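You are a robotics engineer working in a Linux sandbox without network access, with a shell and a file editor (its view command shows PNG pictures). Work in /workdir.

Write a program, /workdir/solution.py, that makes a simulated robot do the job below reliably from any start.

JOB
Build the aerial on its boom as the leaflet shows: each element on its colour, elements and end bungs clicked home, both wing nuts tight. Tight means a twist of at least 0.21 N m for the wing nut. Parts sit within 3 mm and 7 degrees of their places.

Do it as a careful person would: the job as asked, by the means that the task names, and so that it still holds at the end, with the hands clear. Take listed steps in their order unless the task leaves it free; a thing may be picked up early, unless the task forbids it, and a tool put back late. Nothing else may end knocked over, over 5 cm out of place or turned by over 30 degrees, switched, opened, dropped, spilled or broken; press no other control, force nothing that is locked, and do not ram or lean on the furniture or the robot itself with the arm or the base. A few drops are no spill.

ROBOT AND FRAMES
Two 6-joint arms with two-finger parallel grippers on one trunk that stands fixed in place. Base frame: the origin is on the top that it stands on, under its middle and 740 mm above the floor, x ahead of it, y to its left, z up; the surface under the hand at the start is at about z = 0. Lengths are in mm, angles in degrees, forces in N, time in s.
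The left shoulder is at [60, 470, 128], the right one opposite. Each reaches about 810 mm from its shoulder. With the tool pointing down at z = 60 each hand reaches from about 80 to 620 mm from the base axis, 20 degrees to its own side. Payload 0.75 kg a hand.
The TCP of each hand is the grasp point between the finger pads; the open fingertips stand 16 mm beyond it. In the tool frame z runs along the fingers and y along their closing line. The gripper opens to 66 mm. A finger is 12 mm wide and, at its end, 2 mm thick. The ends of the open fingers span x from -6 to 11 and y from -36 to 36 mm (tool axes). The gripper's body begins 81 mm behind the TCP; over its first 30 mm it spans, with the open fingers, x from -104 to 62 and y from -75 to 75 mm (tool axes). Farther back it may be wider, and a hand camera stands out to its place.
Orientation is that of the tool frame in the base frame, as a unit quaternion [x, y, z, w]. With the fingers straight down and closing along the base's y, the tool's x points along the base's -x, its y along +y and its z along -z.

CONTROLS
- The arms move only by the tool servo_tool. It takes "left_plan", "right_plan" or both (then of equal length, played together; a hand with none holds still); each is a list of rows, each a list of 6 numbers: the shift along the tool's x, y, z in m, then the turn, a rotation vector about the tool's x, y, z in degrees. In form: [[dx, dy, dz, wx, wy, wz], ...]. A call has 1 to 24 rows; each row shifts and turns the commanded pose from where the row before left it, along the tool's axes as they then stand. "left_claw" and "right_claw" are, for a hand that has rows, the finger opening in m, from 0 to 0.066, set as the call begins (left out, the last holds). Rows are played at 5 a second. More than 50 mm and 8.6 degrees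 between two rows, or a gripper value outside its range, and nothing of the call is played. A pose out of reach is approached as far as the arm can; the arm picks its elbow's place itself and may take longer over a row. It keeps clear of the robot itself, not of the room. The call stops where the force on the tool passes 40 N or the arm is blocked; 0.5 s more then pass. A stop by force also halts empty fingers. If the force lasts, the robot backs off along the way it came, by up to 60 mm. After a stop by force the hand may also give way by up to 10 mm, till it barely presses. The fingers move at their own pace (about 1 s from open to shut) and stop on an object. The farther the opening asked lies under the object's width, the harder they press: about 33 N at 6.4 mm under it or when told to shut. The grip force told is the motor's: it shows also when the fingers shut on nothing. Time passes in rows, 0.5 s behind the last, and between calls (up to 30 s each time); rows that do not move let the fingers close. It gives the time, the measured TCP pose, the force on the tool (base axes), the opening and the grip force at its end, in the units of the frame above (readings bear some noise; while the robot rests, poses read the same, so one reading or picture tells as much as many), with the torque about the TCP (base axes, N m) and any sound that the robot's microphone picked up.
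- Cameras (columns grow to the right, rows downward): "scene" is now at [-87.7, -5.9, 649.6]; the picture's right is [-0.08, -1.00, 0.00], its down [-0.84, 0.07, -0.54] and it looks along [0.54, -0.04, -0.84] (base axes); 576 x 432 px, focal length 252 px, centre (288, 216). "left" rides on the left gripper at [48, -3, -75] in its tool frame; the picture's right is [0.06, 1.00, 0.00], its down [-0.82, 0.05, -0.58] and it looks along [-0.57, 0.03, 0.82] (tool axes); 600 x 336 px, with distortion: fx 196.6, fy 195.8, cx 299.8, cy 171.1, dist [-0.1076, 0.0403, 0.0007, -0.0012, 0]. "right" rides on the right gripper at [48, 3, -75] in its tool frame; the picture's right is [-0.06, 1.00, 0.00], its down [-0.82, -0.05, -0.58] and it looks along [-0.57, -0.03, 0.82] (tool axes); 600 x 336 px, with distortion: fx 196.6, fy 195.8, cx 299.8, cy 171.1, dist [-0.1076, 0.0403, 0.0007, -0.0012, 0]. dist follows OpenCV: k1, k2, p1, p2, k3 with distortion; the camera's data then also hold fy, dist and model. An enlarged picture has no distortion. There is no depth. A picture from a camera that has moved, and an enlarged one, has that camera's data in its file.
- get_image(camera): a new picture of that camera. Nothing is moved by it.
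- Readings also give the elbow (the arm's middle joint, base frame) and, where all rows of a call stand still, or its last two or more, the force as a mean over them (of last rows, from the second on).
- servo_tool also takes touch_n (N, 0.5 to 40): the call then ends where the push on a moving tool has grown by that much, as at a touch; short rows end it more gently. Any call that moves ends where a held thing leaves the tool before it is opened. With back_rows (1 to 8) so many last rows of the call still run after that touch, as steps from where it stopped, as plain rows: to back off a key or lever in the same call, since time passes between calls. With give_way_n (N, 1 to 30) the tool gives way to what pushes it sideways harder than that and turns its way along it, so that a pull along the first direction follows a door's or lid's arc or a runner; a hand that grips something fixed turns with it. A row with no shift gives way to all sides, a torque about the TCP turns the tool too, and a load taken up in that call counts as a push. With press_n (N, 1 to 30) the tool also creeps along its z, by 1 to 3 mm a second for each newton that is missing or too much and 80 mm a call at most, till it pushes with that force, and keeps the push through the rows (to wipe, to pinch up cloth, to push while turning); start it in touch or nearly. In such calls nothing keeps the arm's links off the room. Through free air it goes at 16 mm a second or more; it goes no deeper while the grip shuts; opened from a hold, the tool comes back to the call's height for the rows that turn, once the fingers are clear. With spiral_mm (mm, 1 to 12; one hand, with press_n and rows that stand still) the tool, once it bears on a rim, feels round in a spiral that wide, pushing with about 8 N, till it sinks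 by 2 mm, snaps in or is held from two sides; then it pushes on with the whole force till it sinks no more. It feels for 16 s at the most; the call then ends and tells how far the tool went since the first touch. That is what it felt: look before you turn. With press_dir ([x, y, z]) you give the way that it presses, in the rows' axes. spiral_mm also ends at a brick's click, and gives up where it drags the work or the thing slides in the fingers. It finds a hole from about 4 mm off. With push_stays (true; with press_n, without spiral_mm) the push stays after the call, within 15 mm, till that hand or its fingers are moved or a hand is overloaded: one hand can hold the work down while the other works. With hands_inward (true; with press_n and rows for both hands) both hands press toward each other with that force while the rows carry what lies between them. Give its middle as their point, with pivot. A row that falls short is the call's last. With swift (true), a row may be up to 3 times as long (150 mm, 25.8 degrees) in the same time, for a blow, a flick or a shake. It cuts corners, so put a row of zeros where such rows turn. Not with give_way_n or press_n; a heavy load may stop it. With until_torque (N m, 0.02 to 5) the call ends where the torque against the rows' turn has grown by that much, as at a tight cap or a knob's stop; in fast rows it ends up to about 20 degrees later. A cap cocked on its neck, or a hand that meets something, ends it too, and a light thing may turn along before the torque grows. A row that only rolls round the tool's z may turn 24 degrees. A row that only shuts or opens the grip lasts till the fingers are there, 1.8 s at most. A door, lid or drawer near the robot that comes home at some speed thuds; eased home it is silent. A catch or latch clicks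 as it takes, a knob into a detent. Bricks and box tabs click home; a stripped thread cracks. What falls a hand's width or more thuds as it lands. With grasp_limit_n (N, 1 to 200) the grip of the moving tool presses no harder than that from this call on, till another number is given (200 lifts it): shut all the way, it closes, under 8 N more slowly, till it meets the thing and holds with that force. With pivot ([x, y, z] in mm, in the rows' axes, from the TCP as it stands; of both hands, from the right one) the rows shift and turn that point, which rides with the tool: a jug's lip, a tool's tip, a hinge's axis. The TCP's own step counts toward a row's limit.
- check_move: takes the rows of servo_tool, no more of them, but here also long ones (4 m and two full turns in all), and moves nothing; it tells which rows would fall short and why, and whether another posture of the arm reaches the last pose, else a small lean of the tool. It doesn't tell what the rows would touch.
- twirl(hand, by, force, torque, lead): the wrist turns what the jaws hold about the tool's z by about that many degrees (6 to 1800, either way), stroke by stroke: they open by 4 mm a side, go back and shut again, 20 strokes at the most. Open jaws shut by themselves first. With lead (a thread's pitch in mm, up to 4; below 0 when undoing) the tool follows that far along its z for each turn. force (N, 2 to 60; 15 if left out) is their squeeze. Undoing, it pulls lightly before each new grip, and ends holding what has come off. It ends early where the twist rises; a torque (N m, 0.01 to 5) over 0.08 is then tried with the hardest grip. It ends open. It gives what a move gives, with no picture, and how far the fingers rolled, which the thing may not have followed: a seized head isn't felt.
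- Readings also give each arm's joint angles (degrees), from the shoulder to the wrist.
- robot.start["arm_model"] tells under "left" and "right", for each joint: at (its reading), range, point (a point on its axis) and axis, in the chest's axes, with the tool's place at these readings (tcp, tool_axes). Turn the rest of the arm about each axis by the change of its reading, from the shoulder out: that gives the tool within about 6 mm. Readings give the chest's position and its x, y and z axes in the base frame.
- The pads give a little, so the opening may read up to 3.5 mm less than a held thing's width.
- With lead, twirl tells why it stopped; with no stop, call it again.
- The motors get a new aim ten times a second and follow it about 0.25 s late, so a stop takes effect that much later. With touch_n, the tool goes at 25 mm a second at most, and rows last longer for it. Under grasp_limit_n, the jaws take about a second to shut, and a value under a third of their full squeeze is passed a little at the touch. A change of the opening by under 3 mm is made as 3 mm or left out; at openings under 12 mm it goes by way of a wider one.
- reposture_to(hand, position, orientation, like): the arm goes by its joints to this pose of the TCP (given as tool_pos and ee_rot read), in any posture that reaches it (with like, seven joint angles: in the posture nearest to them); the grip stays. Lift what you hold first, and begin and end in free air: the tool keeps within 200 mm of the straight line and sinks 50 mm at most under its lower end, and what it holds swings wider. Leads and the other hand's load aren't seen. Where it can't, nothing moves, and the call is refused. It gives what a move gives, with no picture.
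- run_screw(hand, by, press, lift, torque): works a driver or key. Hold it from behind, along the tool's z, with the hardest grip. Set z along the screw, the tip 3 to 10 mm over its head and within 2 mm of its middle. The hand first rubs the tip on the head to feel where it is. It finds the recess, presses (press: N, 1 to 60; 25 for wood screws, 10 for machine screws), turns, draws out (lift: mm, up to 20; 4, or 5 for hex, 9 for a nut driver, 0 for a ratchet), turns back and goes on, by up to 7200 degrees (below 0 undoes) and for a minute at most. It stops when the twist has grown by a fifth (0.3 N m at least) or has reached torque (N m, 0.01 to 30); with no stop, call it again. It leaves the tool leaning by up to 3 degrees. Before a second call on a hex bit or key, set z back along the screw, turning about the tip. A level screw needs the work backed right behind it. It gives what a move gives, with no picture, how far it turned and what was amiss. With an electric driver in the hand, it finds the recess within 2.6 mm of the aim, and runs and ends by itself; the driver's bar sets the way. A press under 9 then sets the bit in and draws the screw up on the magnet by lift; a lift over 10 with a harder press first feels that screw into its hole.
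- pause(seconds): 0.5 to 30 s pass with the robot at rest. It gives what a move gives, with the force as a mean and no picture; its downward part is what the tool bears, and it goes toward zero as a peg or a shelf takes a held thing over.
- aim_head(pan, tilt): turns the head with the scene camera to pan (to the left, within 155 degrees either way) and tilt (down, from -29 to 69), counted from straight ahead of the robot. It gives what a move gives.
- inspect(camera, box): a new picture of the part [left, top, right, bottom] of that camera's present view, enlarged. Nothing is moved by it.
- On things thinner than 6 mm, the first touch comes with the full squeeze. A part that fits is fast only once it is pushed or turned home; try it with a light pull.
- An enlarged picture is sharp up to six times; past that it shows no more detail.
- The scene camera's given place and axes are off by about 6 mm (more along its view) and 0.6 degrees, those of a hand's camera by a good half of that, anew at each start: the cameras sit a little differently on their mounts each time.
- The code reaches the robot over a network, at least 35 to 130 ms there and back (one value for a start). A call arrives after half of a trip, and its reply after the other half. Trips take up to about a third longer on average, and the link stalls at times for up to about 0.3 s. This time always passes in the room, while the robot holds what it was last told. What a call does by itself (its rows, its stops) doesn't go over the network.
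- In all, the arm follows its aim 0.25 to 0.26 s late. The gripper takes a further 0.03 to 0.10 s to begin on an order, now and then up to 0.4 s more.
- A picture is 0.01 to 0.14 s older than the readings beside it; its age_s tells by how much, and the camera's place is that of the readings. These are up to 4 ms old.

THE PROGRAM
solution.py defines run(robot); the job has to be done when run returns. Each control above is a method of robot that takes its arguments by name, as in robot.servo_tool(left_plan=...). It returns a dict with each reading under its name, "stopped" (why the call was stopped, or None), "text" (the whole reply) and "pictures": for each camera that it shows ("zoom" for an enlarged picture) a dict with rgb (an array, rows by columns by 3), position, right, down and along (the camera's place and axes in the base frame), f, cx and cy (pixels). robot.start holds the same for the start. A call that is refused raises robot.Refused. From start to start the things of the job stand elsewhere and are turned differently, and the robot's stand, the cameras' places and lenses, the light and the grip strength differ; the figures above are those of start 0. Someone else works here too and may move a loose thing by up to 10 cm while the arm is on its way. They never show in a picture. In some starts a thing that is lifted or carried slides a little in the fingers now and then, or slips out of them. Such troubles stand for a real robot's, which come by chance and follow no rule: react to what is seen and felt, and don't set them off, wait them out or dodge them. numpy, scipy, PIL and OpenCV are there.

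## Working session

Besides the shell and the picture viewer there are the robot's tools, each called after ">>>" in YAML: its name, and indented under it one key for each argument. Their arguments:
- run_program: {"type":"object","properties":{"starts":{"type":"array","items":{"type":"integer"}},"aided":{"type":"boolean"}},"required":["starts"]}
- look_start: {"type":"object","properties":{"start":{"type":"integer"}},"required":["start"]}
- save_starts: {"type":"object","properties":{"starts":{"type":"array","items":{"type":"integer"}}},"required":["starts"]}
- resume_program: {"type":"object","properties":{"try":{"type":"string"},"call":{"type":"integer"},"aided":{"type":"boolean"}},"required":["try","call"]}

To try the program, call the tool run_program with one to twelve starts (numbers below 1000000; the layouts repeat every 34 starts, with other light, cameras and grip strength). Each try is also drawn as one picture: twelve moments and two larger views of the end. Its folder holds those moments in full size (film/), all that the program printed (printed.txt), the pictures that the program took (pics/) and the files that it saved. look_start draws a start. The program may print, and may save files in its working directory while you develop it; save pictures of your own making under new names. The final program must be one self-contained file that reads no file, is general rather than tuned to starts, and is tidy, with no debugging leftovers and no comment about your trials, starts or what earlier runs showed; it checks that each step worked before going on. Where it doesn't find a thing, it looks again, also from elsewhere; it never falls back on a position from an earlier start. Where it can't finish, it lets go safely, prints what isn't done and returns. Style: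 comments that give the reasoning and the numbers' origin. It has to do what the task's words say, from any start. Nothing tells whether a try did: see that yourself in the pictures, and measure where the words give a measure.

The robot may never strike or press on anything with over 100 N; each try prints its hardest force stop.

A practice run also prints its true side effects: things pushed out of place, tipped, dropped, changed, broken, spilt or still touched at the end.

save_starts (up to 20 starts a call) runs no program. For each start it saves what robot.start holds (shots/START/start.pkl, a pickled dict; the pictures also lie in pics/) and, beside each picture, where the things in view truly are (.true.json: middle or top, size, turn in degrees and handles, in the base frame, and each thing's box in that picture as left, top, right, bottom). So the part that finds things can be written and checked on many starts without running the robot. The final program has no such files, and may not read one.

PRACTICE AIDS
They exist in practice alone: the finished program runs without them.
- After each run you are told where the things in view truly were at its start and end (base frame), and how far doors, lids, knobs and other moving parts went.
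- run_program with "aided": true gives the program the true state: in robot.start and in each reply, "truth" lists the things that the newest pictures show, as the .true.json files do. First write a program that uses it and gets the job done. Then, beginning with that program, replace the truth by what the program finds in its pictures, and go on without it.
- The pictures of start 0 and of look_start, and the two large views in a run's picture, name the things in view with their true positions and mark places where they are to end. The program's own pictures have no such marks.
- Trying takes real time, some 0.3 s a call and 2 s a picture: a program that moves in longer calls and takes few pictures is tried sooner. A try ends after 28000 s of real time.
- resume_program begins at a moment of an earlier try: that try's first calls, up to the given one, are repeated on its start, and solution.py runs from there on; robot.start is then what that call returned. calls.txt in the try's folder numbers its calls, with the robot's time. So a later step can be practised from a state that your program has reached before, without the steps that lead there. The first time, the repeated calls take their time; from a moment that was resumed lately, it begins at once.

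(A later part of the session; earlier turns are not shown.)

```bash
cd /workdir && cat src/40_view.py src/50_arm.py
```

```text
# ---------------------------------------------------------------------------------------------
# Seeing: a shape's pose is found by laying its edges on the edges in a picture
# ---------------------------------------------------------------------------------------------

class View:
    """An enlarged picture (these have no distortion) with its camera."""

    def __init__(self, picture, blockers=()):
        self.rgb = np.asarray(picture["rgb"])
        self.size = np.array(self.rgb.shape[1::-1])
        self.focal = np.array([picture["f"], picture.get("fy", picture["f"])])
        self.centre = np.array([picture["cx"], picture["cy"]]) - 0.5    # in array indices
        axes = np.column_stack([picture[k] for k in ("right", "down", "along")])
        self.frame = shift(*picture["position"])
        self.frame[:3, :3] = Rotation.from_matrix(axes).as_matrix()
        self.blockers = list(blockers)          # (shape, pose, margin) of what may be in the way
        self.slopes, self.masks = {}, None      # worked out when first needed

    @property
    def eye(self):
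        return self.frame[:3, 3]

    def project(self, points):
        local = (np.asarray(points, float) - self.eye) @ self.frame[:3, :3]
        return self.centre + self.focal * local[..., :2] / np.maximum(local[..., 2:], 1e-3)

    def rays(self, pixels):
        flat = (np.asarray(pixels, float) - self.centre) / self.focal
        return np.concatenate([flat, np.ones_like(flat[..., :1])], -1) @ self.frame[:3, :3].T

    def on_plane(self, pixels, height):
        rays = self.rays(pixels)
        return self.eye + rays * (height - self.eye[2]) / np.minimum(rays[..., 2:], -1e-3)

    def scale(self, point):
        """Pixels to the mm at a point."""
        return self.focal[0] / max((point - self.eye) @ self.frame[:3, 2], 10.0)

    def shows(self, points, border=3):
        pixels = self.project(points)
        seen = ((pixels > border) & (pixels < self.size - 1 - border)).all(1)
        for shape, pose, margin in self.blockers:
            back = inv(pose)
            seen[seen] = ~shape.hides(carry(back, points[seen]), carry(back, self.eye), margin)
        return seen

    def slope(self, blur):
        """Gradients along the columns and rows: three of colour, and one of brownness.

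        Those of colour are taken over the local brightness, so edges on black parts count too."""
        if blur not in self.slopes:
            image = cv2.GaussianBlur(self.rgb.astype(np.float32), (0, 0), blur)
            grey = cv2.transform(image, np.full((1, 3), 1 / 3))
            level = cv2.GaussianBlur(grey, (0, 0), 3 * blur) + 25
            # Shadows change the grey level alone, so the two colour differences weigh more.
            mixed = cv2.transform(image, np.array([[.33, .33, .33], [1.2, -1.2, 0], [.7, .7, -1.4]]))
            layers = cv2.merge([mixed, (image[..., 0] - image[..., 2]) / (grey + 25)])
            gain = cv2.merge([1 / level] * 3 + [np.ones_like(level)])
            self.slopes[blur] = [cv2.Sobel(layers, cv2.CV_32F, *d, scale=blur / 8) * gain
                                 for d in ((1, 0), (0, 1))]
        return self.slopes[blur]


def framing(lens, camera, points, widest=1.0):
    """The box for the closest picture that takes in these points, five times enlarged at most."""
    local = carry(inv(camera), points)
    flat = local[:, :2] / np.maximum(local[:, 2:], 20)
    squares = np.minimum((flat ** 2).sum(1, keepdims=True), 2.0)
    k1, k2 = lens.get("dist", (0, 0))[:2]
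    flat = flat * (1 + k1 * squares + k2 * squares ** 2)
    size = np.array(lens["rgb"].shape[1::-1])
    pixels = np.clip(flat * lens["f"] + (lens["cx"], lens["cy"]), 0, size)
    half = size / 2 * np.clip((np.ptp(pixels, axis=0) / size).max(), 1 / 5, widest)
    centre = np.clip((pixels.min(0) + pixels.max(0)) / 2, half, size - half)
    return [int(round(edge)) for edge in np.r_[centre - half, centre + half]]


class Outline:
    """The points of a shape's edges that a view should show, with their normals in the picture."""

    def __init__(self, view, shape, pose, spacing=4.0, limit=600):
        eye = carry(inv(pose), view.eye)
        nearest = carry(pose, np.clip(eye, shape.low, shape.high))
        edge, share = shape.edge_points(eye, spacing * np.linalg.norm(nearest - view.eye)
                                        / view.focal[0])
        a, b = shape.corners[shape.ends[edge]].transpose(1, 0, 2)
        points = a + share[:, None] * (b - a)
        keep = np.flatnonzero(view.shows(carry(pose, points)))
        keep = keep[::len(keep) // (2 * limit) + 1]
        keep = keep[~shape.hides(points[keep], eye)]
        self.view, self.edge, self.share, self.points = view, edge[keep], share[keep], points[keep]
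        self.shape, self.pose, self.glossy = shape, pose, shape.glossy[self.edge]
        self.pixels = view.project(carry(pose, self.points))
        run = (b - a)[keep] / np.linalg.norm((b - a)[keep], axis=1)[:, None]
        tangent = view.project(carry(pose, self.points + 0.1 * run)) - self.pixels
        self.normals = tangent[:, ::-1] * [1, -1] / (np.linalg.norm(tangent, axis=1)[:, None] + 1e-9)

    def __len__(self):
        return len(self.points)

    def sureness(self):
        """How surely each point shows. A crease may lie between two faces that are lit alike,
        and from close by a rod mirrors the table out to its outline."""
        view, back = self.view, inv(self.pose)
        beside = np.vstack([self.pixels + 2 * side * self.normals for side in SIDES])
        covered = self.shape.hides(carry(back, view.eye + 2000 * view.rays(beside)),
                                   carry(back, view.eye), 0.0)
        scale = view.scale(carry(self.pose, self.points.mean(0)))
        return (np.where(covered.reshape(2, -1).all(0), 0.4, 1.0)
                * np.where(self.glossy, min(1.0, scale ** -1.5), 1.0))

    def contrast(self, pixels, blur):
        """How strong an edge runs the way of each point's own, at a row of pixels for each point.

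        Also how far to trust it: a rod's highlights look like edges, but its true outline is
        told from them by the change from brown to grey."""
        u, v = (np.ascontiguousarray(pixels[..., k], np.float32) for k in (0, 1))
        du, dv = (cv2.remap(g, u, v, cv2.INTER_LINEAR) for g in self.view.slope(blur))
        nu, nv = (self.normals[:, k, None, None].astype(np.float32) for k in (0, 1))
        across, along = du * nu + dv * nv, du * nv - dv * nu
        across, along, brown = (np.sqrt(np.einsum("ijk,ijk->ij", g, g))
                                for g in (across[..., :3], along[..., :3], across[..., 3:]))
        trust = np.where(self.glossy[:, None], 0.15 + 0.85 * edge_weight(1.5 * brown), 1.0)
        return np.maximum(across - 1.5 * along, 0), trust

    def edges_near(self, reach, blur):
        """For each point the four strongest edges on its normal: their offsets and weights."""
        steps = np.arange(-reach - 1, reach + 2)
        line = self.pixels[:, None] + steps[:, None] * self.normals[:, None]
        profile, trust = self.contrast(line, blur)
        left, middle, right = profile[:, :-2], profile[:, 1:-1], profile[:, 2:]
        peaks = np.where((middle >= left) & (middle > right), middle, 0)
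        offsets = steps[1:-1] + 0.5 * (left - right) / np.minimum(left - 2 * middle + right, -1e-6)
        weights = edge_weight(peaks) * trust[:, 1:-1]
        best = np.argsort(-weights, 1)[:, :4]
        return (np.take_along_axis(offsets, best, 1).clip(-reach, reach),
                np.take_along_axis(weights, best, 1))


def edge_weight(contrast):
    """0 for the grain of a picture (under 0.01), near 1 for any real border (over 0.06)."""
    return contrast ** 2 / (contrast ** 2 + 0.03 ** 2)


# `support` is the share of the shape's visible edges that the pictures bear out; `weight` is what
# the pictures alone tell of the pose of its middle, as an inverse covariance.
Fit = collections.namedtuple("Fit", "pose support weight")


def refine(views, shape, pose, prior, spread, reaches=(10, 5, 3)):
    """Least squares on the edges, held to `prior` by `spread`: six deviations or a covariance."""
    pivot = shift(*shape.middle)
    stiffness = np.linalg.inv(spread if np.ndim(spread) == 2 else np.diag(np.square(spread)))
    for reach in reaches:
        lines = [o for o in (Outline(v, shape, pose) for v in views) if len(o)]
        if sum(map(len, lines)) < 12:
            return Fit(pose, 0.0, np.zeros((6, 6)))
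        found = [o.edges_near(reach, 1.0 if reach < 8 else 1.5) for o in lines]
        for width in np.geomspace(reach / 2, max(reach / 5, 0.7), 5):
            middle = pose @ pivot
            normal, pull = stiffness.copy(), stiffness @ gap(middle, prior @ pivot)
            votes = []
            for o, (offsets, weights) in zip(lines, found):
                points = carry(pose, o.points)
                moved = ((o.view.project(points) - o.pixels) * o.normals).sum(1)
                misses = offsets - moved[:, None]
                fits = weights * np.exp(-0.5 * (misses / width) ** 2)
                pick = np.arange(len(o)), fits.argmax(1)
                local = (points - o.view.eye) @ o.view.frame[:3, :3]
                sideways = o.normals * o.view.focal / local[:, 2:]
                inward = -(sideways * local[:, :2]).sum(1) / local[:, 2]
                by_shift = np.column_stack([sideways, inward]) @ o.view.frame[:3, :3].T
                rates = np.hstack([by_shift, np.radians(np.cross(points - middle[:3, 3], by_shift))])
                # Neighbouring points err together: about ten of them count as one measurement.
                weighed = rates.T * fits[pick] / (10 * width ** 2)
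                normal += weighed @ rates
                pull += weighed @ misses[pick]
                votes.append((weights * np.exp(-0.5 * (misses / 1.2) ** 2)).max(1))
            pose = nudge(middle, np.linalg.solve(normal, pull)) @ inv(pivot)
    support = np.average(np.concatenate(votes), weights=np.concatenate([o.sureness() for o in lines]))
    return Fit(pose, support, normal - stiffness)


def slide(view, shape, pose, reach, count=1):
    """Moves a pose across the view, by up to `reach` mm, to where its edges fit best.

    Gives up to `count` such places as (score, pose): parallel edges make for near ties."""
    outline = Outline(view, shape, pose, limit=150)
    if len(outline) < 8:
        return [(0.0, pose)]
    scale = view.scale(carry(pose, shape.middle))
    stride = max(2.0, reach * scale / 22)
    line = np.arange(-np.ceil(reach * scale / stride), np.ceil(reach * scale / stride) + 1) * stride
    steps = np.stack(np.meshgrid(line, line), -1).reshape(-1, 2)
    blur = 1.5 if stride < 3 else 2.5 if stride < 6 else 4.0
    contrast, trust = outline.contrast(outline.pixels[:, None] + steps, blur)
    score = (edge_weight(contrast / 2) * trust).mean(0).astype(np.float32)
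    peaks = np.flatnonzero(score >= cv2.dilate(score.reshape(len(line), -1), np.ones((7, 7))).ravel())
    return [(score[k], shift(*view.frame[:3, :2] @ steps[k] / scale) @ pose)
            for k in peaks[np.argsort(-score[peaks])][:count]]


def locate(views, shape, guesses, reach, spread, keep=4, restarts=3):
    """The best fit from any of the guessed poses, each up to `reach` mm off.

    `spread` gives the deviations that are left after sliding, or is a function of the pose."""
    view, middle = views[0], shift(*shape.middle)
    close = view.scale(carry(guesses[0], shape.middle)) > 3

    def best_of(poses, reaches):
        return max((refine(views, shape, pose, pose, spread(pose) if callable(spread) else spread,
                           reaches) for pose in poses), key=lambda fit: fit.support)

    slid = [found for guess in guesses for found in slide(view, shape, guess, reach, 3)]
    fit = best_of([pose for _, pose in sorted(slid, key=lambda found: -found[0])[:keep]],
                  (16, 8, 4, 3) if close else (7, 5, 3, 2))
    # An edge may have caught on its neighbour; the true pose then lies a few mm to one side.
    for _ in range(restarts):
        level = min(guesses, key=lambda guess: apart(guess, fit.pose)[1]).copy() @ middle
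        level[:3, 3] = carry(fit.pose, shape.middle)
        steps = ring((0, 0, 0), view.frame[:3, 2], 3.0, 6)
        other = best_of([shift(*step) @ fit.pose for step in steps] + [level @ inv(middle)],
                        (8, 4, 3) if close else (5, 3, 2))
        if other.support < fit.support + 0.015:
            break
        fit = other
    return fit



# ---------------------------------------------------------------------------------------------
# An arm: its kinematics, its camera, and moves that allow for the friction in its joints
# ---------------------------------------------------------------------------------------------

# Links from robot.start["arm_model"]; the upper arm is cranked by 59.55 mm at the elbow.
UPPER_ARM, FOREARM, WRIST_TO_TCP = np.array([59.55, 0, 300]), 300.0, 199.7
# Its joint ranges, less a few degrees for corrections. The elbow stays 10 degrees from straight
# and the wrist's pitch 15 degrees from its singularity.
JOINT_LOW = np.array([-170, -99, 21, -170, 15, -171])
JOINT_HIGH = np.array([170, 66, 170, 170, 121, 171])
# A joint trails its aim by about this much before it moves, in degrees. It is set a little under
# what was measured: too little only costs another step, too much would make the joint hunt.
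DEAD_BAND = np.array([0.1, 0.7, 0.25, 0.1, 0.13, 0.12])
# N m for each degree that a joint is held back from its aim, from pressing on the table.
STIFFNESS = np.radians([150, 270, 320, 40, 120, 10])
STILL = [0.0] * 6


def forward(joints):
    """The tool's pose in the shoulder's frame."""
    return (turn(z=joints[0]) @ turn(y=joints[1]) @ shift(*UPPER_ARM) @ turn(y=joints[2])
            @ shift(z=FOREARM) @ turn(z=joints[3]) @ turn(y=joints[4]) @ turn(z=joints[5])
            @ shift(z=WRIST_TO_TCP))


def backward(poses):
    """Joint angles, elbow up, for one such pose or an array of them; NaN out of reach."""
    x, y, z = np.moveaxis(poses[..., :3, 3] - WRIST_TO_TCP * poses[..., :3, 2], -1, 0)
    upper, crank = np.linalg.norm(UPPER_ARM), np.arctan2(UPPER_ARM[0], UPPER_ARM[2])
    cosine = (x * x + y * y + z * z - upper ** 2 - FOREARM ** 2) / (2 * upper * FOREARM)
    bend = np.arccos(np.where(abs(cosine) < 1, cosine, np.nan))
    swing = np.arctan2(y, x)
    lean = (np.arctan2(np.hypot(x, y), z)
            - np.arctan2(FOREARM * np.sin(bend), upper + FOREARM * np.cos(bend)))
    # The tool's axes as the forearm sees them give the wrist's three angles.
    ahead, left, up = np.moveaxis(poses[..., :3, :3], -2, 0)
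    c, s, cp, sp = (f(a)[..., None] for a in (swing, lean + bend) for f in (np.cos, np.sin))
    ahead, left = c * ahead + s * left, c * left - s * ahead
    ahead, up = cp * ahead - sp * up, sp * ahead + cp * up
    return np.degrees(np.stack([swing, lean - crank, bend + crank,
                                np.arctan2(left[..., 2], ahead[..., 2]),
                                np.arccos(np.clip(up[..., 2], -1, 1)),
                                np.arctan2(up[..., 1], -up[..., 0])], -1))


def leeway(joints):
    """Degrees left to the nearest joint limit; negative for a pose that can't be taken."""
    return np.nan_to_num(np.minimum(joints - JOINT_LOW, JOINT_HIGH - joints).min(-1), nan=-99.0)


def row_between(start, end):
    step = gap(np.eye(4), inv(start) @ end)
    return [float(v) for v in np.r_[step[:3] / 1000, step[3:]]]


class Trouble(Exception):
    """A step did not go as planned."""


class Arm:
    """`pose` is where the tool truly is: the readings, corrected by 18 calibrated `errors`
    (the joints' zeros, the shoulder's frame and the tool's frame)."""

    def __init__(self, robot, side):
        self.robot, self.side = robot, side
        self.sign = 1 if side == "left" else -1
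        self.shoulder = shift(60, 470 * self.sign, 128.1)
        self.errors = np.zeros(18)
        self.held = None                            # the part in the fingers
        self.grip = None                            # its pose in the tool's frame
        self.width = 0.0                            # and the opening at which it was taken
        self.aim = None                             # the joints' aims, while the arm pushes
        self.clicked = False                        # set when something is heard to snap home
        # The camera's place is reported for its nominal mount. Unlike the tool's position it
        # carries no bias, which is how that bias is found.
        self.bias = np.zeros(3)
        self.note(robot.start)
        self.lens = robot.start["pictures"][side]
        camera = View(self.lens).frame
        self.nominal = inv(self.read) @ camera
        self.nominal[:3, 3] = 48.0, -2.9 * self.sign, -74.7
        self.bias = (self.read @ self.nominal - camera)[:3, 3]
        self.mount = self.nominal
        self.note(robot.start)

    def note(self, reply):
        self.reply = reply
        self.read = shift(*reply[self.side + "_tool_pos"] - self.bias)
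        self.read[:3, :3] = Rotation.from_quat(reply[self.side + "_ee_rot"]).as_matrix()
        self.joints = backward(inv(self.shoulder) @ self.read)
        self.opening = reply[self.side + "_gripper_width"]
        self.force = np.array(reply.get(self.side + "_mean force", reply[self.side + "_wrist_force"]))
        self.clicked |= any(word in (reply.get("heard") or "") for word in ("snap", "click"))
        return reply

    def pose_at(self, joints, errors=None):
        errors = self.errors if errors is None else errors
        return (nudge(self.shoulder, errors[6:12]) @ forward(joints + errors[:6])
                @ nudge(np.eye(4), errors[12:]))

    def joints_for(self, poses):
        return backward(inv(nudge(self.shoulder, self.errors[6:12])) @ poses
                        @ inv(nudge(np.eye(4), self.errors[12:]))) - self.errors[:6]

    @property
    def pose(self):
        return self.pose_at(self.joints)

    @property
    def empty(self):
        """Whether the fingers have shut past the width at which they took a part."""
        return self.opening < max(1.5, self.width - 8)

    def play(self, rows, opening=None, **options):
        """Plays any number of rows; gives why it was stopped, or None."""
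        if opening is not None:
            options[self.side + "_claw"] = float(np.clip(opening, 0, 66)) / 1000
        for k in range(0, len(rows), 24):
            options[self.side + "_plan"] = rows[k:k + 24]
            if self.note(self.robot.servo_tool(**options))["stopped"]:
                return self.reply["stopped"]
        return None

    def follow(self, path, **options):
        """Runs through joint angles, each aim set ahead of its joint by the dead band.

        The last row takes that lead away again, or the arm would creep on while it rests."""
        joints, lead, aims = self.joints, np.zeros(6), [self.joints]
        for onward in path:
            lead = np.clip(lead + (onward - joints) / 0.15, -1, 1)
            joints = onward
            aims.append(joints + lead * DEAD_BAND)
        poses = [forward(aim) for aim in aims + [aims[-1], aims[-1], joints]]
        return self.play([row_between(a, b) for a, b in zip(poses, poses[1:])], **options)

    def line(self, start, goal, stride=24.0):
        """Joint angles along a straight line. With the leads a row stays under the 50 mm and
        8.6 degrees that are allowed."""
        step, (distance, angle) = gap(start, goal), apart(start, goal)
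        count = int(max(distance / stride, angle / 5)) + 1
        return [self.joints_for(nudge(start, step * (k + 1) / count)) for k in range(count)]

    @staticmethod
    def sweep(start, goal):
        """Joint angles that change evenly, which keeps the wrist within its range."""
        fine = [forward(joints) for joints in np.linspace(start, goal, 13)]
        steps = np.array([apart(a, b) for a, b in zip(fine, fine[1:])])
        return list(np.linspace(start, goal, int(12 * (steps / (26, 5.5)).max()) + 2)[1:])

    def run_path(self, path, **options):
        if leeway(np.array(path)).min() < -4:
            raise Trouble("out of reach")
        stopped = self.follow(path, **options)
        if stopped:
            raise Trouble(stopped)

    def move(self, goal, stride=24.0, **options):
        self.run_path(self.line(self.pose, goal, stride), **options)

    def settle(self, goal, across=0.6, height=1.2, strict=True):
        """Each correction scatters by about 0.7 mm, so it is repeated till one lands close.

        Against something solid the corrections would only add up to a push. Friction alone
        shows as up to 8 N."""
        for attempt in range(10):
            miss, slack = gap(self.pose, goal), 1 + attempt / 10
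            if np.linalg.norm(self.force) > 13:
                self.relieve()
                if strict and np.linalg.norm(miss[:3]) > 4:
                    raise Trouble("something is in the way of the %s hand" % self.side)
                return
            if (np.hypot(*miss[:2]) < across * slack and abs(miss[2]) < height * slack
                    and np.linalg.norm(miss[3:]) < across * slack + 0.2):
                return
            self.move(goal, 8.0)

    def aim_for(self, goal, force, torque=(0, 0, 0)):
        """The joints' aims that push toward `goal` with a force at the fingertips: each lies as
        far ahead as its joint gives under its share. An aim that is merely moved on along the
        push would slew the soft arm sideways by half of that way."""
        joints = self.joints_for(goal)
        tips = self.pose_at(joints) @ shift(*FINGERTIPS)
        rates = np.array([gap(tips, self.pose_at(joints + 0.01 * step) @ shift(*FINGERTIPS))
                          for step in np.eye(6)]) / 0.01
        give = (np.degrees(rates[:, :3] / 1000) @ force + rates[:, 3:] @ torque) / STIFFNESS
        return joints + give + np.clip(give, -DEAD_BAND, DEAD_BAND)

    def push(self, goal, force):
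        return strain({self: self.aim_for(goal, force)})

    def relieve(self):
        """Takes the load off a blocked arm: each aim goes back by what its joint has given."""
        for _ in range(3):
            if np.linalg.norm(self.force) > 8:
                self.aim = self.aim_for(self.pose, -0.8 * self.force)
                strain({self: self.joints})
                self.aim = None

    def open_to(self, opening, **options):
        self.play([STILL] * 7, opening, **options)      # the fingers need up to 1.4 s

    def picture(self, box):
        """An enlarged picture, with its camera put where it truly is."""
        view = View(self.robot.inspect(camera=self.side, box=box)["pictures"]["zoom"])
        view.joints = backward(inv(self.shoulder) @ view.frame @ inv(self.nominal))
        view.tool = self.pose_at(view.joints)
        view.frame = view.tool @ self.mount
        return view

    def picture_of(self, points):
        return self.picture(framing(self.lens, self.pose @ self.mount, points, 3 / 4))

    def calibrate_mount(self):
        """The fingers show where the camera sits: it may be 8 mm off, mostly along its view."""
        steps = []
        for opening in (40, 66):
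            self.open_to(opening)
            view, fingers = self.picture([150, 84, 450, 252]), Shape(finger_solids(self.opening))
            view.frame = self.nominal
            guesses = [slide(view, fingers, shift(*depth * view.frame[:3, 2]), 8)[0][1]
                       for depth in (-5, 0, 5)]
            fit = max((refine([view], fingers, guess, np.eye(4), (4, 4, 4, .3, .3, .3),
                              (16, 8, 4, 3)) for guess in guesses), key=lambda fit: fit.support)
            steps.append(gap(np.eye(4), fit.pose))
        self.mount = inv(nudge(np.eye(4), np.mean(steps, 0))) @ self.nominal


def strain(aims):
    """Moves the aims of one or both arms, in step, while they push. Gives the reply."""
    spans = {arm: (arm.joints if arm.aim is None else arm.aim, aim) for arm, aim in aims.items()}
    count = 1 + int(max(max(np.array(apart(forward(start), forward(aim))) / (4, 2))
                        for start, aim in spans.values()))
    plans = {}
    for arm, span in spans.items():
        poses = [forward(joints) for joints in np.linspace(*span, min(count, 21) + 1)]
        plans[arm.side + "_plan"] = [row_between(*pair) for pair in zip(poses, poses[1:])] + [STILL] * 3
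    reply = next(iter(aims)).robot.servo_tool(**plans)
    for arm, aim in aims.items():
        arm.note(reply)
        arm.aim = None if reply["stopped"] else aim     # a stop puts the aim where the arm is
    return reply


def ease(*arms):
    """Ends a push. An arm springs back a little as it is relieved, so its aim follows twice."""
    for _ in range(2):
        if any(arm.aim is not None for arm in arms):
            strain({arm: arm.joints for arm in arms})
    for arm in arms:
        arm.aim = None
```

```bash
cd /workdir && cat src/60_plan.py src/65_survey.py
```

```text
# ---------------------------------------------------------------------------------------------
# Planning: keeping clear of things, and the chain of holds that brings a part to its place
# ---------------------------------------------------------------------------------------------

LOOK_BACK = 45.0        # a part is looked at from this far back along the fingers
PLAY = 14.0             # the fingers open this much wider than what they take

# The robot's own feet and the post of its head, from the scene picture.
ROBOT_FEET = Shape([(rod((0, 0, 0), (0, 0, 30), 48), "black"),
                    (rod((0, 0, 0), (-60, 0, 400), 28), "black")]
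                   + [(solid, "black") for y in (470, -470) for solid in (
                       rod((60, y, 0), (60, y, 10), 103), rod((60, y, 0), (60, y, 150), 68),
                       box((-150, 60), (y - 60, y + 60), (0, 80)))])
FEET_CLOUD = ROBOT_FEET.cloud(8.0)


def headroom(tool, opening):
    """How far a hand has to be raised from this pose to stay 1 mm above the table."""
    return max(0.0, 1.0 - carry(tool, hand_shape(round(opening)).corners)[:, 2].min())


class Obstacles:
    """The surfaces of some things and of the robot's feet, from a height up, as points."""

    def __init__(self, things, above=-99.0):
        clouds = [carry(thing.pose, thing.kind.cloud) for thing in things if thing.pose is not None]
        points = np.vstack(clouds + [FEET_CLOUD])
        points = points[points[:, 2] > above]
        self.points, self.tree = points[np.argsort(points[:, 1])], cKDTree(points)

    def room(self, shape, pose, enough):
        """How far a shape is from the nearest of them, as far as `enough`."""
        corners = carry(pose, shape.corners)
        low, high = corners.min(0) - enough, corners.max(0) + enough
        near = self.points[slice(*np.searchsorted(self.points[:, 1], (low[1], high[1])))]
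        near = carry(inv(pose), near[((near > low) & (near < high)).all(1)])
        near = near[((near > shape.low - enough) & (near < shape.high + enough)).all(1)]
        return shape.distance(near).min(initial=enough)

    def clear(self, shape, pose, margin, floor=0.0):
        """Whether a shape keeps `margin` from all of them, and stays over the height `floor`."""
        return (carry(pose, shape.corners)[:, 2].min() >= floor
                and self.room(shape, pose, margin + 0.1) >= margin)

    def arm_clear(self, arm, tool, opening, margin, floor=0.0, strict=True):
        """The same for a hand and its forearm, which is taken as 45 mm in radius."""
        joints = arm.joints_for(tool)
        if strict and leeway(joints) < 0:
            return False
        if not self.clear(hand_shape(round(opening)), tool, margin, floor):
            return False
        elbow = carry(arm.shoulder @ turn(z=joints[0]) @ turn(y=joints[1]), UPPER_ARM)
        wrist = carry(tool, (0, 0, -WRIST_TO_TCP))
        return self.tree.query(np.linspace(wrist, elbow, 8)[:6])[0].min() > 45 + margin

    def can_take(self, arm, tool, hold, margin):
        """Whether the open hand can come in along its fingers to this pose."""
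        return all(self.arm_clear(arm, tool @ shift(z=-back), hold.width + PLAY, margin, -3.0)
                   for back in (0, 15, 30, LOOK_BACK))

    def ways_out(self, part, lifting=True):
        """The ways to lift a part, the shortest first: straight up, or first sideways from under
        the boom. Without `lifting` they end on the table, 30 mm clear of everything."""
        def room(motion):
            return self.room(part.shape, motion @ part.pose, 31)

        def step(x=0.0, y=0.0, z=0.0, yaw=0.0):
            return np.array([x, y, z, 0, 0, yaw])

        # Raised by 8 mm, a rod that lay on the cradle's rail is midway between it and the boom.
        low = max((8, 4), key=lambda z: min(room(shift(z=z)), 3)) if lifting else 2
        margin = min(2, room(shift(z=low)) - 0.5)
        asides = [step(*carry(turn(z=angle), reach * X)[:2], low, yaw) for reach in range(0, 181, 20)
                  for angle in range(0, 360 if reach else 1, 20) for yaw in (0, 30, -30, 60, -60)]
        for aside in sorted(asides, key=lambda step: np.linalg.norm(step * (1, 1, 0, 0, 0, 3))):
            moved = aside[:2].any() or aside[5]
            rise = motions(part, aside, aside + step(z=60 - low)) if lifting else []
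            if (all(room(motion) >= (5 if moved else margin) for motion in rise)
                    and (lifting or room(motions(part, aside, aside)[0]) > 30)):
                slide = motions(part, step(z=low), aside)
                if all(room(motion) >= margin for motion in slide):
                    yield [shift(z=low)] + slide + rise

    def way_out(self, arm, tool, opening, ways):
        """The first of these ways on which the arm is clear too, or None."""
        return next((way for way in ways if all(self.arm_clear(arm, motion @ tool, opening, 1, -9)
                                                for motion in way[::-1])), None)


def motions(part, start, end):
    """The motions, 8 mm or 4 degrees apart, between two steps of a part about its middle."""
    middle = shift(*part.middle)
    count = int(max(np.linalg.norm((end - start)[:3]) / 8, abs(end - start)[5] / 4)) + 1
    return [nudge(middle, step) @ inv(middle) for step in np.linspace(start, end, count + 1)[1:]]


Move = collections.namedtuple("Move", "arm hold taken put")


class Route:
    """Finds the next move of a part: the arm, the hold, the part's pose as that hold sees it,
    and where on the table to put it down again (None if it can be mounted straight away).

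    For a part that is put aside, `later` also has what will be in the way when its turn comes."""

    def __init__(self, arms, part, obstacles, margin, later=None):
        self.part, self.obstacles, self.margin, self.later = part, obstacles, margin, later
        self.grips = list(itertools.product(arms, part.kind.holds))
        self.known, self.ways = {}, itertools.islice(obstacles.ways_out(part), 40)

    def lay_out(self, goal):
        """Places to put the part down, well inside the table's edges, the handiest first."""
        self.around = self.later or self.obstacles
        grid = np.array(list(itertools.product(range(110, 501, 30), range(-500, 401, 30), [10.0])))
        room = self.around.tree.query(grid)[0]
        cost = (np.linalg.norm(grid - self.part.middle, axis=1)
                + 0.5 * np.linalg.norm(grid - goal[:3, 3], axis=1) - 4 * np.minimum(room, 90))
        turned = np.array([turn(z=yaw) @ rest for yaw in range(0, 360, 30)
                           for rest in self.part.kind.rests[:2]])
        spots = [shift(*grid[k, :2]) for k in np.argsort(cost) if room[k] > 35]
        self.places = (np.array(spots)[:, None] @ turned).reshape(-1, 4, 4)

    def reach(self, number):
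        """For each place, and each way round of the part, whether this grip is handy there."""
        if number not in self.known:
            arm, hold = self.grips[number]
            tools = self.places[:, None] @ (np.array(self.part.kind.alike) @ hold.tool)
            handy = tools[..., 2, 2] < -0.6
            handy[handy] = leeway(arm.joints_for(tools[handy])) > 10
            self.known[number] = handy
        return self.known[number]

    def pose_for(self, number, k):
        """The part's pose at place k as this grip sees it; None if something is in the way."""
        arm, hold = self.grips[number]
        for way in np.flatnonzero(self.reach(number)[k]):
            pose = self.places[k] @ self.part.kind.alike[way]
            if self.around.can_take(arm, pose @ hold.tool, hold, self.margin + 4):
                return pose
            self.reach(number)[k, way] = False
        return None

    def meeting(self, number, onward):
        """Where this grip can put the part down for one of the grips `onward` to take it."""
        shape = self.part.shape
        # A tall part has to leave room for what is carried past it, too.
        margin = 45 if shape.high[2] > 40 and self.later else 15
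        either = np.any([self.reach(other).any(1) for other in onward], 0)
        for k in np.flatnonzero(self.reach(number).any(1) & either)[:600]:
            if all(self.around.clear(shape, raised(self.places[k], z), margin, -1)
                   for z in (0, 20, 40)):
                pose = self.pose_for(number, k)
                if pose is not None and any(self.pose_for(o, k) is not None for o in onward):
                    return pose
        return None

    def takings(self):
        """The grips that can take the part where it lies, the least strained first."""
        found = []
        for (number, (arm, hold)), way in itertools.product(enumerate(self.grips),
                                                           self.part.kind.alike):
            tool = self.part.pose @ way @ hold.tool
            lift = headroom(tool, hold.width + PLAY)
            if (tool[2, 2] < -0.6 and lift < 2.5
                    and self.obstacles.can_take(arm, raised(tool, lift), hold, self.margin)):
                ease = min(leeway(arm.joints_for(tool)), 25) - 100 * (hold.use == "free") - 20 * lift
                found.append((-ease, number, self.part.pose @ way))
        return [taking[1:] for taking in sorted(found, key=lambda taking: taking[0])]

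    def liftable(self, number, pose):
        arm, hold = self.grips[number]
        self.ways, ways = itertools.tee(self.ways)
        return self.obstacles.way_out(arm, pose @ hold.tool, hold.width, ways) is not None

    def next_move(self, goal, can_mount):
        """Searches back from the grips that can mount the part, one putting-down at a time."""
        takings = self.takings()
        drags = [taking for taking in takings if self.grips[taking[0]][1].use == "drag"]
        takings = [taking for taking in takings if self.grips[taking[0]][1].use != "drag"]
        onward = [number for number, (arm, hold) in enumerate(self.grips)
                  if hold.use == "mount" and can_mount(arm, inv(hold.tool))]
        for number, pose in takings:
            if number in onward and not self.later and self.liftable(number, pose):
                return Move(*self.grips[number], pose, None)
        self.lay_out(goal)
        reached = set(onward)
        while takings and onward:
            for number, pose in takings:
                put = self.meeting(number, onward)
                if put is not None and self.liftable(number, pose):
                    return Move(*self.grips[number], pose, put)
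            onward = [number for number, (_, hold) in enumerate(self.grips)
                      if hold.use in ("mount", "move") and number not in reached
                      and self.meeting(number, onward) is not None]
            reached.update(onward)
        for number, pose in drags if reached and not takings and self.margin < 3 else ():
            arm, hold = self.grips[number]
            way = self.obstacles.way_out(arm, pose @ hold.tool, hold.width,
                                         self.obstacles.ways_out(self.part, lifting=False))
            if way is not None:
                return Move(arm, hold, pose, way[-1] @ pose)
        return None

    def place_for_held(self, arm):
        """Where the part can be put down as it is held now."""
        onward = [number for number, (_, hold) in enumerate(self.grips)
                  if hold.use in ("mount", "move")]
        self.grips.append((arm, Hold(inv(arm.grip), arm.width, "move")))
        self.lay_out(self.part.pose)
        return self.meeting(len(self.grips) - 1, onward)


# ---------------------------------------------------------------------------------------------
# Searching: patches of colour tell where a part may be, its edges whether and how it lies there
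# ---------------------------------------------------------------------------------------------

# log(red / green) and log(blue / green), less those of the table. Taken so, they stay within
# 0.1 whatever the light and the camera, except that glare takes them up to 40% toward grey.
HUES = {"table": (0, 0), "grey": (-0.15, 0.17), "yellow": (0.03, -0.85), "orange": (0.39, -0.47),
        "red": (0.87, 0.08), "green": (-0.8, -0.34), "blue": (-0.52, 0.73)}
HUE_OF = {"brass": "yellow", "steel": "grey", "white": "grey", "black": "grey"}
# What the arms can reach of the table, in patches that each make a picture of 1 mm a pixel.
PATCHES = [box(xs, ys, (0, 20)) for xs in ((-40, 310), (270, 700))
           for ys in ((-740, -300), (-340, 120), (80, 540))]
TABLE_GRID = np.array(list(itertools.product(range(0, 701, 10), range(-620, 461, 10), [0.0])))


def paint_masks(view):
    """For each paint, which pixels have it."""
    logs = np.log(cv2.GaussianBlur(view.rgb.astype(np.float32), (0, 0), 1) + 8)
    tones = np.dstack([logs[..., 0] - logs[..., 1], logs[..., 2] - logs[..., 1], logs.mean(2)])
    columns, rows = view.project(TABLE_GRID[view.shows(TABLE_GRID)]).astype(int).T
    tones -= np.median(tones[rows, columns], 0)
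    hues = np.array(list(HUES.values()), np.float32)
    paled = np.vstack([hues[:2], 0.7 * hues[2:] + 0.3 * hues[1]])
    nearest = np.argmin([((tones[..., :2] - hue) ** 2).sum(2) for hue in (*hues, *paled)], 0)
    masks = {hue: nearest % len(hues) == k for k, hue in enumerate(HUES)}
    masks.update({paint: masks[hue] for paint, hue in HUE_OF.items()})
    masks.update(white=masks["grey"] & (tones[..., 2] > 0.1),
                 black=masks["grey"] & (tones[..., 2] < -0.4))
    return {paint: mask.astype(np.float32) for paint, mask in masks.items()}


def patches_of(views, paint, height=10.0):
    """Places where a paint fills most of a square of 11 mm amid the table, the fullest first."""
    found = []
    for view in views:
        view.masks = view.masks or paint_masks(view)
        side = max(3, round(11 * view.scale(view.on_plane(view.size / 2, height))))
        full = cv2.GaussianBlur(cv2.blur(view.masks[paint], (side, side)), (0, 0), side / 3)
        amid = cv2.blur(view.masks["table"], (7 * side, 7 * side)) > 0.25
        peak = full >= cv2.dilate(full, np.ones((2 * side, 2 * side)))
        rows, columns = np.nonzero(peak & amid & (full > 0.35))
        points = view.on_plane(np.column_stack([columns, rows]), height)
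        shown = view.shows(points, border=side)
        found += zip(full[rows, columns][shown], points[shown])
    kept = []
    for _, point in sorted(found, key=lambda patch: -patch[0]):
        within = any(((point > patch.min(0)) & (point < patch.max(0)))[:2].all() for patch in PATCHES)
        if within and all(np.linalg.norm(point - other) > 14 for other in kept):
            kept.append(point)
    return kept


def painted_share(views, part, pose):
    """How much of the part's main solid, were it at this pose, has the hue it should have.

    None if less than half of it would be in sight."""
    points, paint, samples = carry(pose, part.kind.core), part.shape.paints[0], []
    for view in views:
        view.masks = view.masks or paint_masks(view)
        columns, rows = view.project(points[view.shows(points)]).astype(int).T
        samples.append(view.masks[HUE_OF.get(paint, paint)][rows, columns])
    samples = max(samples, key=len)
    return samples.mean() if len(samples) > len(points) / 2 else None


def recognise(view, part, point, reach=5):
    """Tries a part in every way it can rest, with its main solid where a patch was seen."""
    kind, guesses = part.kind, []
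    step = np.clip(np.degrees(7 / kind.shape.radius), 4, 15)      # 7 mm at its ends
    for rest in kind.rests:
        span = 360 / (len(kind.alike) if abs(rest[2, 2]) > 0.9 else 1)
        for yaw in np.arange(0, span, step):
            pose = turn(z=yaw) @ rest
            body = carry(pose, kind.core.mean(0))
            at = view.on_plane(view.project(point), body[2])
            guesses.append(shift(*at - body) @ pose)
    reach += 0.4 * np.ptp(kind.core, axis=0).max()
    fit = locate([view], part.shape, guesses, reach, kind.resting_spread, keep=8, restarts=0)
    # With its turn known, a second look sorts out the near ties between parallel edges.
    again = locate([view], part.shape, [laid_flat(fit.pose, kind)], 14, kind.resting_spread,
                   restarts=2 * (fit.support > 0.25))
    return max(fit, again, key=lambda fit: fit.support)


def laid_flat(pose, kind=None):
    """The nearest pose that rests on the table."""
    rests = [np.eye(4)] if kind is None else [r @ way for r in kind.rests for way in kind.alike]
    rest = max(rests, key=lambda rest: rest[2, :3] @ pose[2, :3])
    about = pose[:3, :3] @ rest[:3, :3].T
    flat = turn(z=np.degrees(np.arctan2(about[1, 0] - about[0, 1], about[0, 0] + about[1, 1]))) @ rest
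    middle = np.zeros(3) if kind is None else kind.shape.middle
    return shift(*(carry(pose, middle) - carry(flat, middle))[:2]) @ flat


class Head:
    """The scene camera. `error` is how it sits on its mount, which the boom shows."""

    def __init__(self, robot):
        self.robot, self.error, self.lens = robot, np.eye(4), None

    def aim(self, pan, tilt):
        self.robot.aim_head(pan=pan, tilt=tilt)
        self.lens = self.robot.get_image(camera="scene")["pictures"]["scene"]

    def picture_of(self, points):
        box = framing(self.lens, View(self.lens).frame @ self.error, points)
        view = View(self.robot.inspect(camera="scene", box=box)["pictures"]["zoom"])
        view.frame = view.frame @ self.error
        view.blockers = [(ROBOT_FEET, np.eye(4), 0.0)]
        return view


def find_boom(head, views, stand):
    """The pose of the boom in its cradle, found by the row of its bands."""
    colours = ("red", "yellow", "green", "blue")
    rows = []
    for points in itertools.product(*(patches_of(views, c, 41.0)[:5] for c in colours)):
        run = points[-1] - points[0]
        pose = shift(*points[0][:2]) @ turn(z=np.degrees(np.arctan2(run[1], run[0])))
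        pose = pose @ shift(-BANDS["red"])
        misses = carry(pose, [(BANDS[c], 0, 41) for c in colours]) - points
        rows.append((np.linalg.norm(misses, axis=1).max(), pose))
    miss, pose = min(rows, key=lambda row: row[0], default=(np.inf, None))
    if miss > 15:
        return None
    view = head.picture_of(carry(pose, box(540, 120, (0, 90))))
    # The boom lies anywhere on the table; the camera is off by 6 mm and 0.6 degrees.
    lever = leverage(carry(pose, stand.middle) - view.eye)
    spread = (lever @ np.diag(np.square((6, 6, 8, .6, .6, .6))) @ lever.T
              + np.diag(np.square((10, 10, 0, 0, 0, 3))))
    guesses = [pose @ shift(70) @ turn(z=yaw) @ shift(-70) for yaw in np.arange(-4, 4.1, 1)]
    fit = locate([view], stand, guesses, 10, spread)
    debug_view(view, [(stand, fit.pose)], 'stand %.2f' % fit.support); print('stand', fit.support, gap(laid_flat(fit.pose), fit.pose)) #DBG
    if fit.support < 0.35:
        return None
    correction = inv(view.frame) @ laid_flat(fit.pose) @ inv(fit.pose) @ view.frame
    head.error = head.error @ correction
    for other in views:
        other.frame = other.frame @ correction
    return laid_flat(fit.pose)


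def find_leaflet(head, leaflet):
    """The leaflet is where its front would be white all along its foot, with table round that."""
    view = head.picture_of(box((380, 760), (-450, 350), (0, 280)))
    masks = paint_masks(view)
    poses = np.array([shift(x, y) @ turn(z=yaw) for x in range(440, 761, 10)
                      for y in range(-400, 301, 14) for yaw in range(-30, 31, 3)])
    score = 0
    for paint, inset in (("white", 12), ("table", -12)):
        rim = [(y, inset) for y in range(-195, 196, 30)]
        rim += [(s * (210 - inset), z) for s in SIDES for z in range(15, 76, 15)]
        rim = np.array([(96 * (z / 265 - 1), y, z, 1) for y, z in rim])
        pixels = view.project((poses[:, :3] @ rim.T).transpose(0, 2, 1))
        columns, rows = np.clip(pixels, 0, view.size - 1).astype(int).T
        score = score + cv2.GaussianBlur(masks[paint], (0, 0), 3)[rows, columns].mean(0) / 2
    pose = poses[np.argmax(score)]
    fit = refine([view], leaflet.shape, pose, pose, (8, 8, 1, .2, .2, 2), (12, 6, 3))
    debug_view(view, [(leaflet.shape, fit.pose)], 'leaflet %.2f' % fit.support); print('leaflet', round(score.max(), 2), round(fit.support, 2), fit.pose[:2, 3], gap(pose, fit.pose)) #DBG
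    return laid_flat(fit.pose) if score.max() > 0.7 else None


def search(camera, views, wanted, others):
    """Looks for the `wanted` parts among the patches that `others` don't account for."""
    known = [(thing.shape, thing.pose) for thing in others if thing.pose is not None]
    found = []

    def accounted_for(point):
        return any(shape.hides(carry(inv(pose), [point]), carry(inv(pose), views[0].eye), 4.0)[0]
                   for shape, pose in known)

    def on_table(point, radius):
        """Whether there is table all round; the clutter beyond its edge has shapes of any kind."""
        round_it = ring(point * (1, 1, 0), UP, radius, 32)
        round_it = round_it[[not accounted_for(other) for other in round_it]]
        view = max(views, key=lambda view: view.shows(round_it).sum())
        columns, rows = view.project(round_it[view.shows(round_it)]).astype(int).T
        return view.masks["table"][rows, columns].sum() >= 0.6 * len(rows)

    # A bit of a large part can look like a small one, and a bung like a wing nut.
    for part in sorted(wanted, key=lambda part: ("nut" in part.name, -part.shape.radius)):
        best, best_score = None, 0.36       # true fits score over 0.45, chance ones under 0.3
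        for point in patches_of(views, part.shape.paints[0]):
            if (accounted_for(point) or part.shape.radius < 40 and not on_table(point, 36)
                    or any(np.linalg.norm(point - other) < 20 for other in part.mirages)):
                continue
            size = 2 * min(part.shape.radius + 15, 110)
            view = camera.picture_of(point + box(size, size, (-10, part.shape.high[2])))
            view.blockers += [(shape, pose, 1.5) for shape, pose in known]
            fit = recognise(view, part, point)
            score = fit.support * (painted_share([view], part, fit.pose) or 0)
            debug_view(view, [(part.shape, fit.pose)], '%s %.2f %.2f' % (part.name, fit.support, score)); print('  search', part.name, point[:2].round(), round(fit.support, 2), round(score, 2)) #DBG
            if score > best_score:
                best, best_score = fit.pose, score
            if score > 0.55:
                break
        if best is not None:
            part.pose = laid_flat(best, part.kind)
            seen = views[0].on_plane(views[0].project(carry(best, part.shape.middle)), part.middle[2])
            part.pose = shift(*seen - part.middle) @ part.pose
            known.append((part.shape, best))
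            found.append(part)
    return found
```

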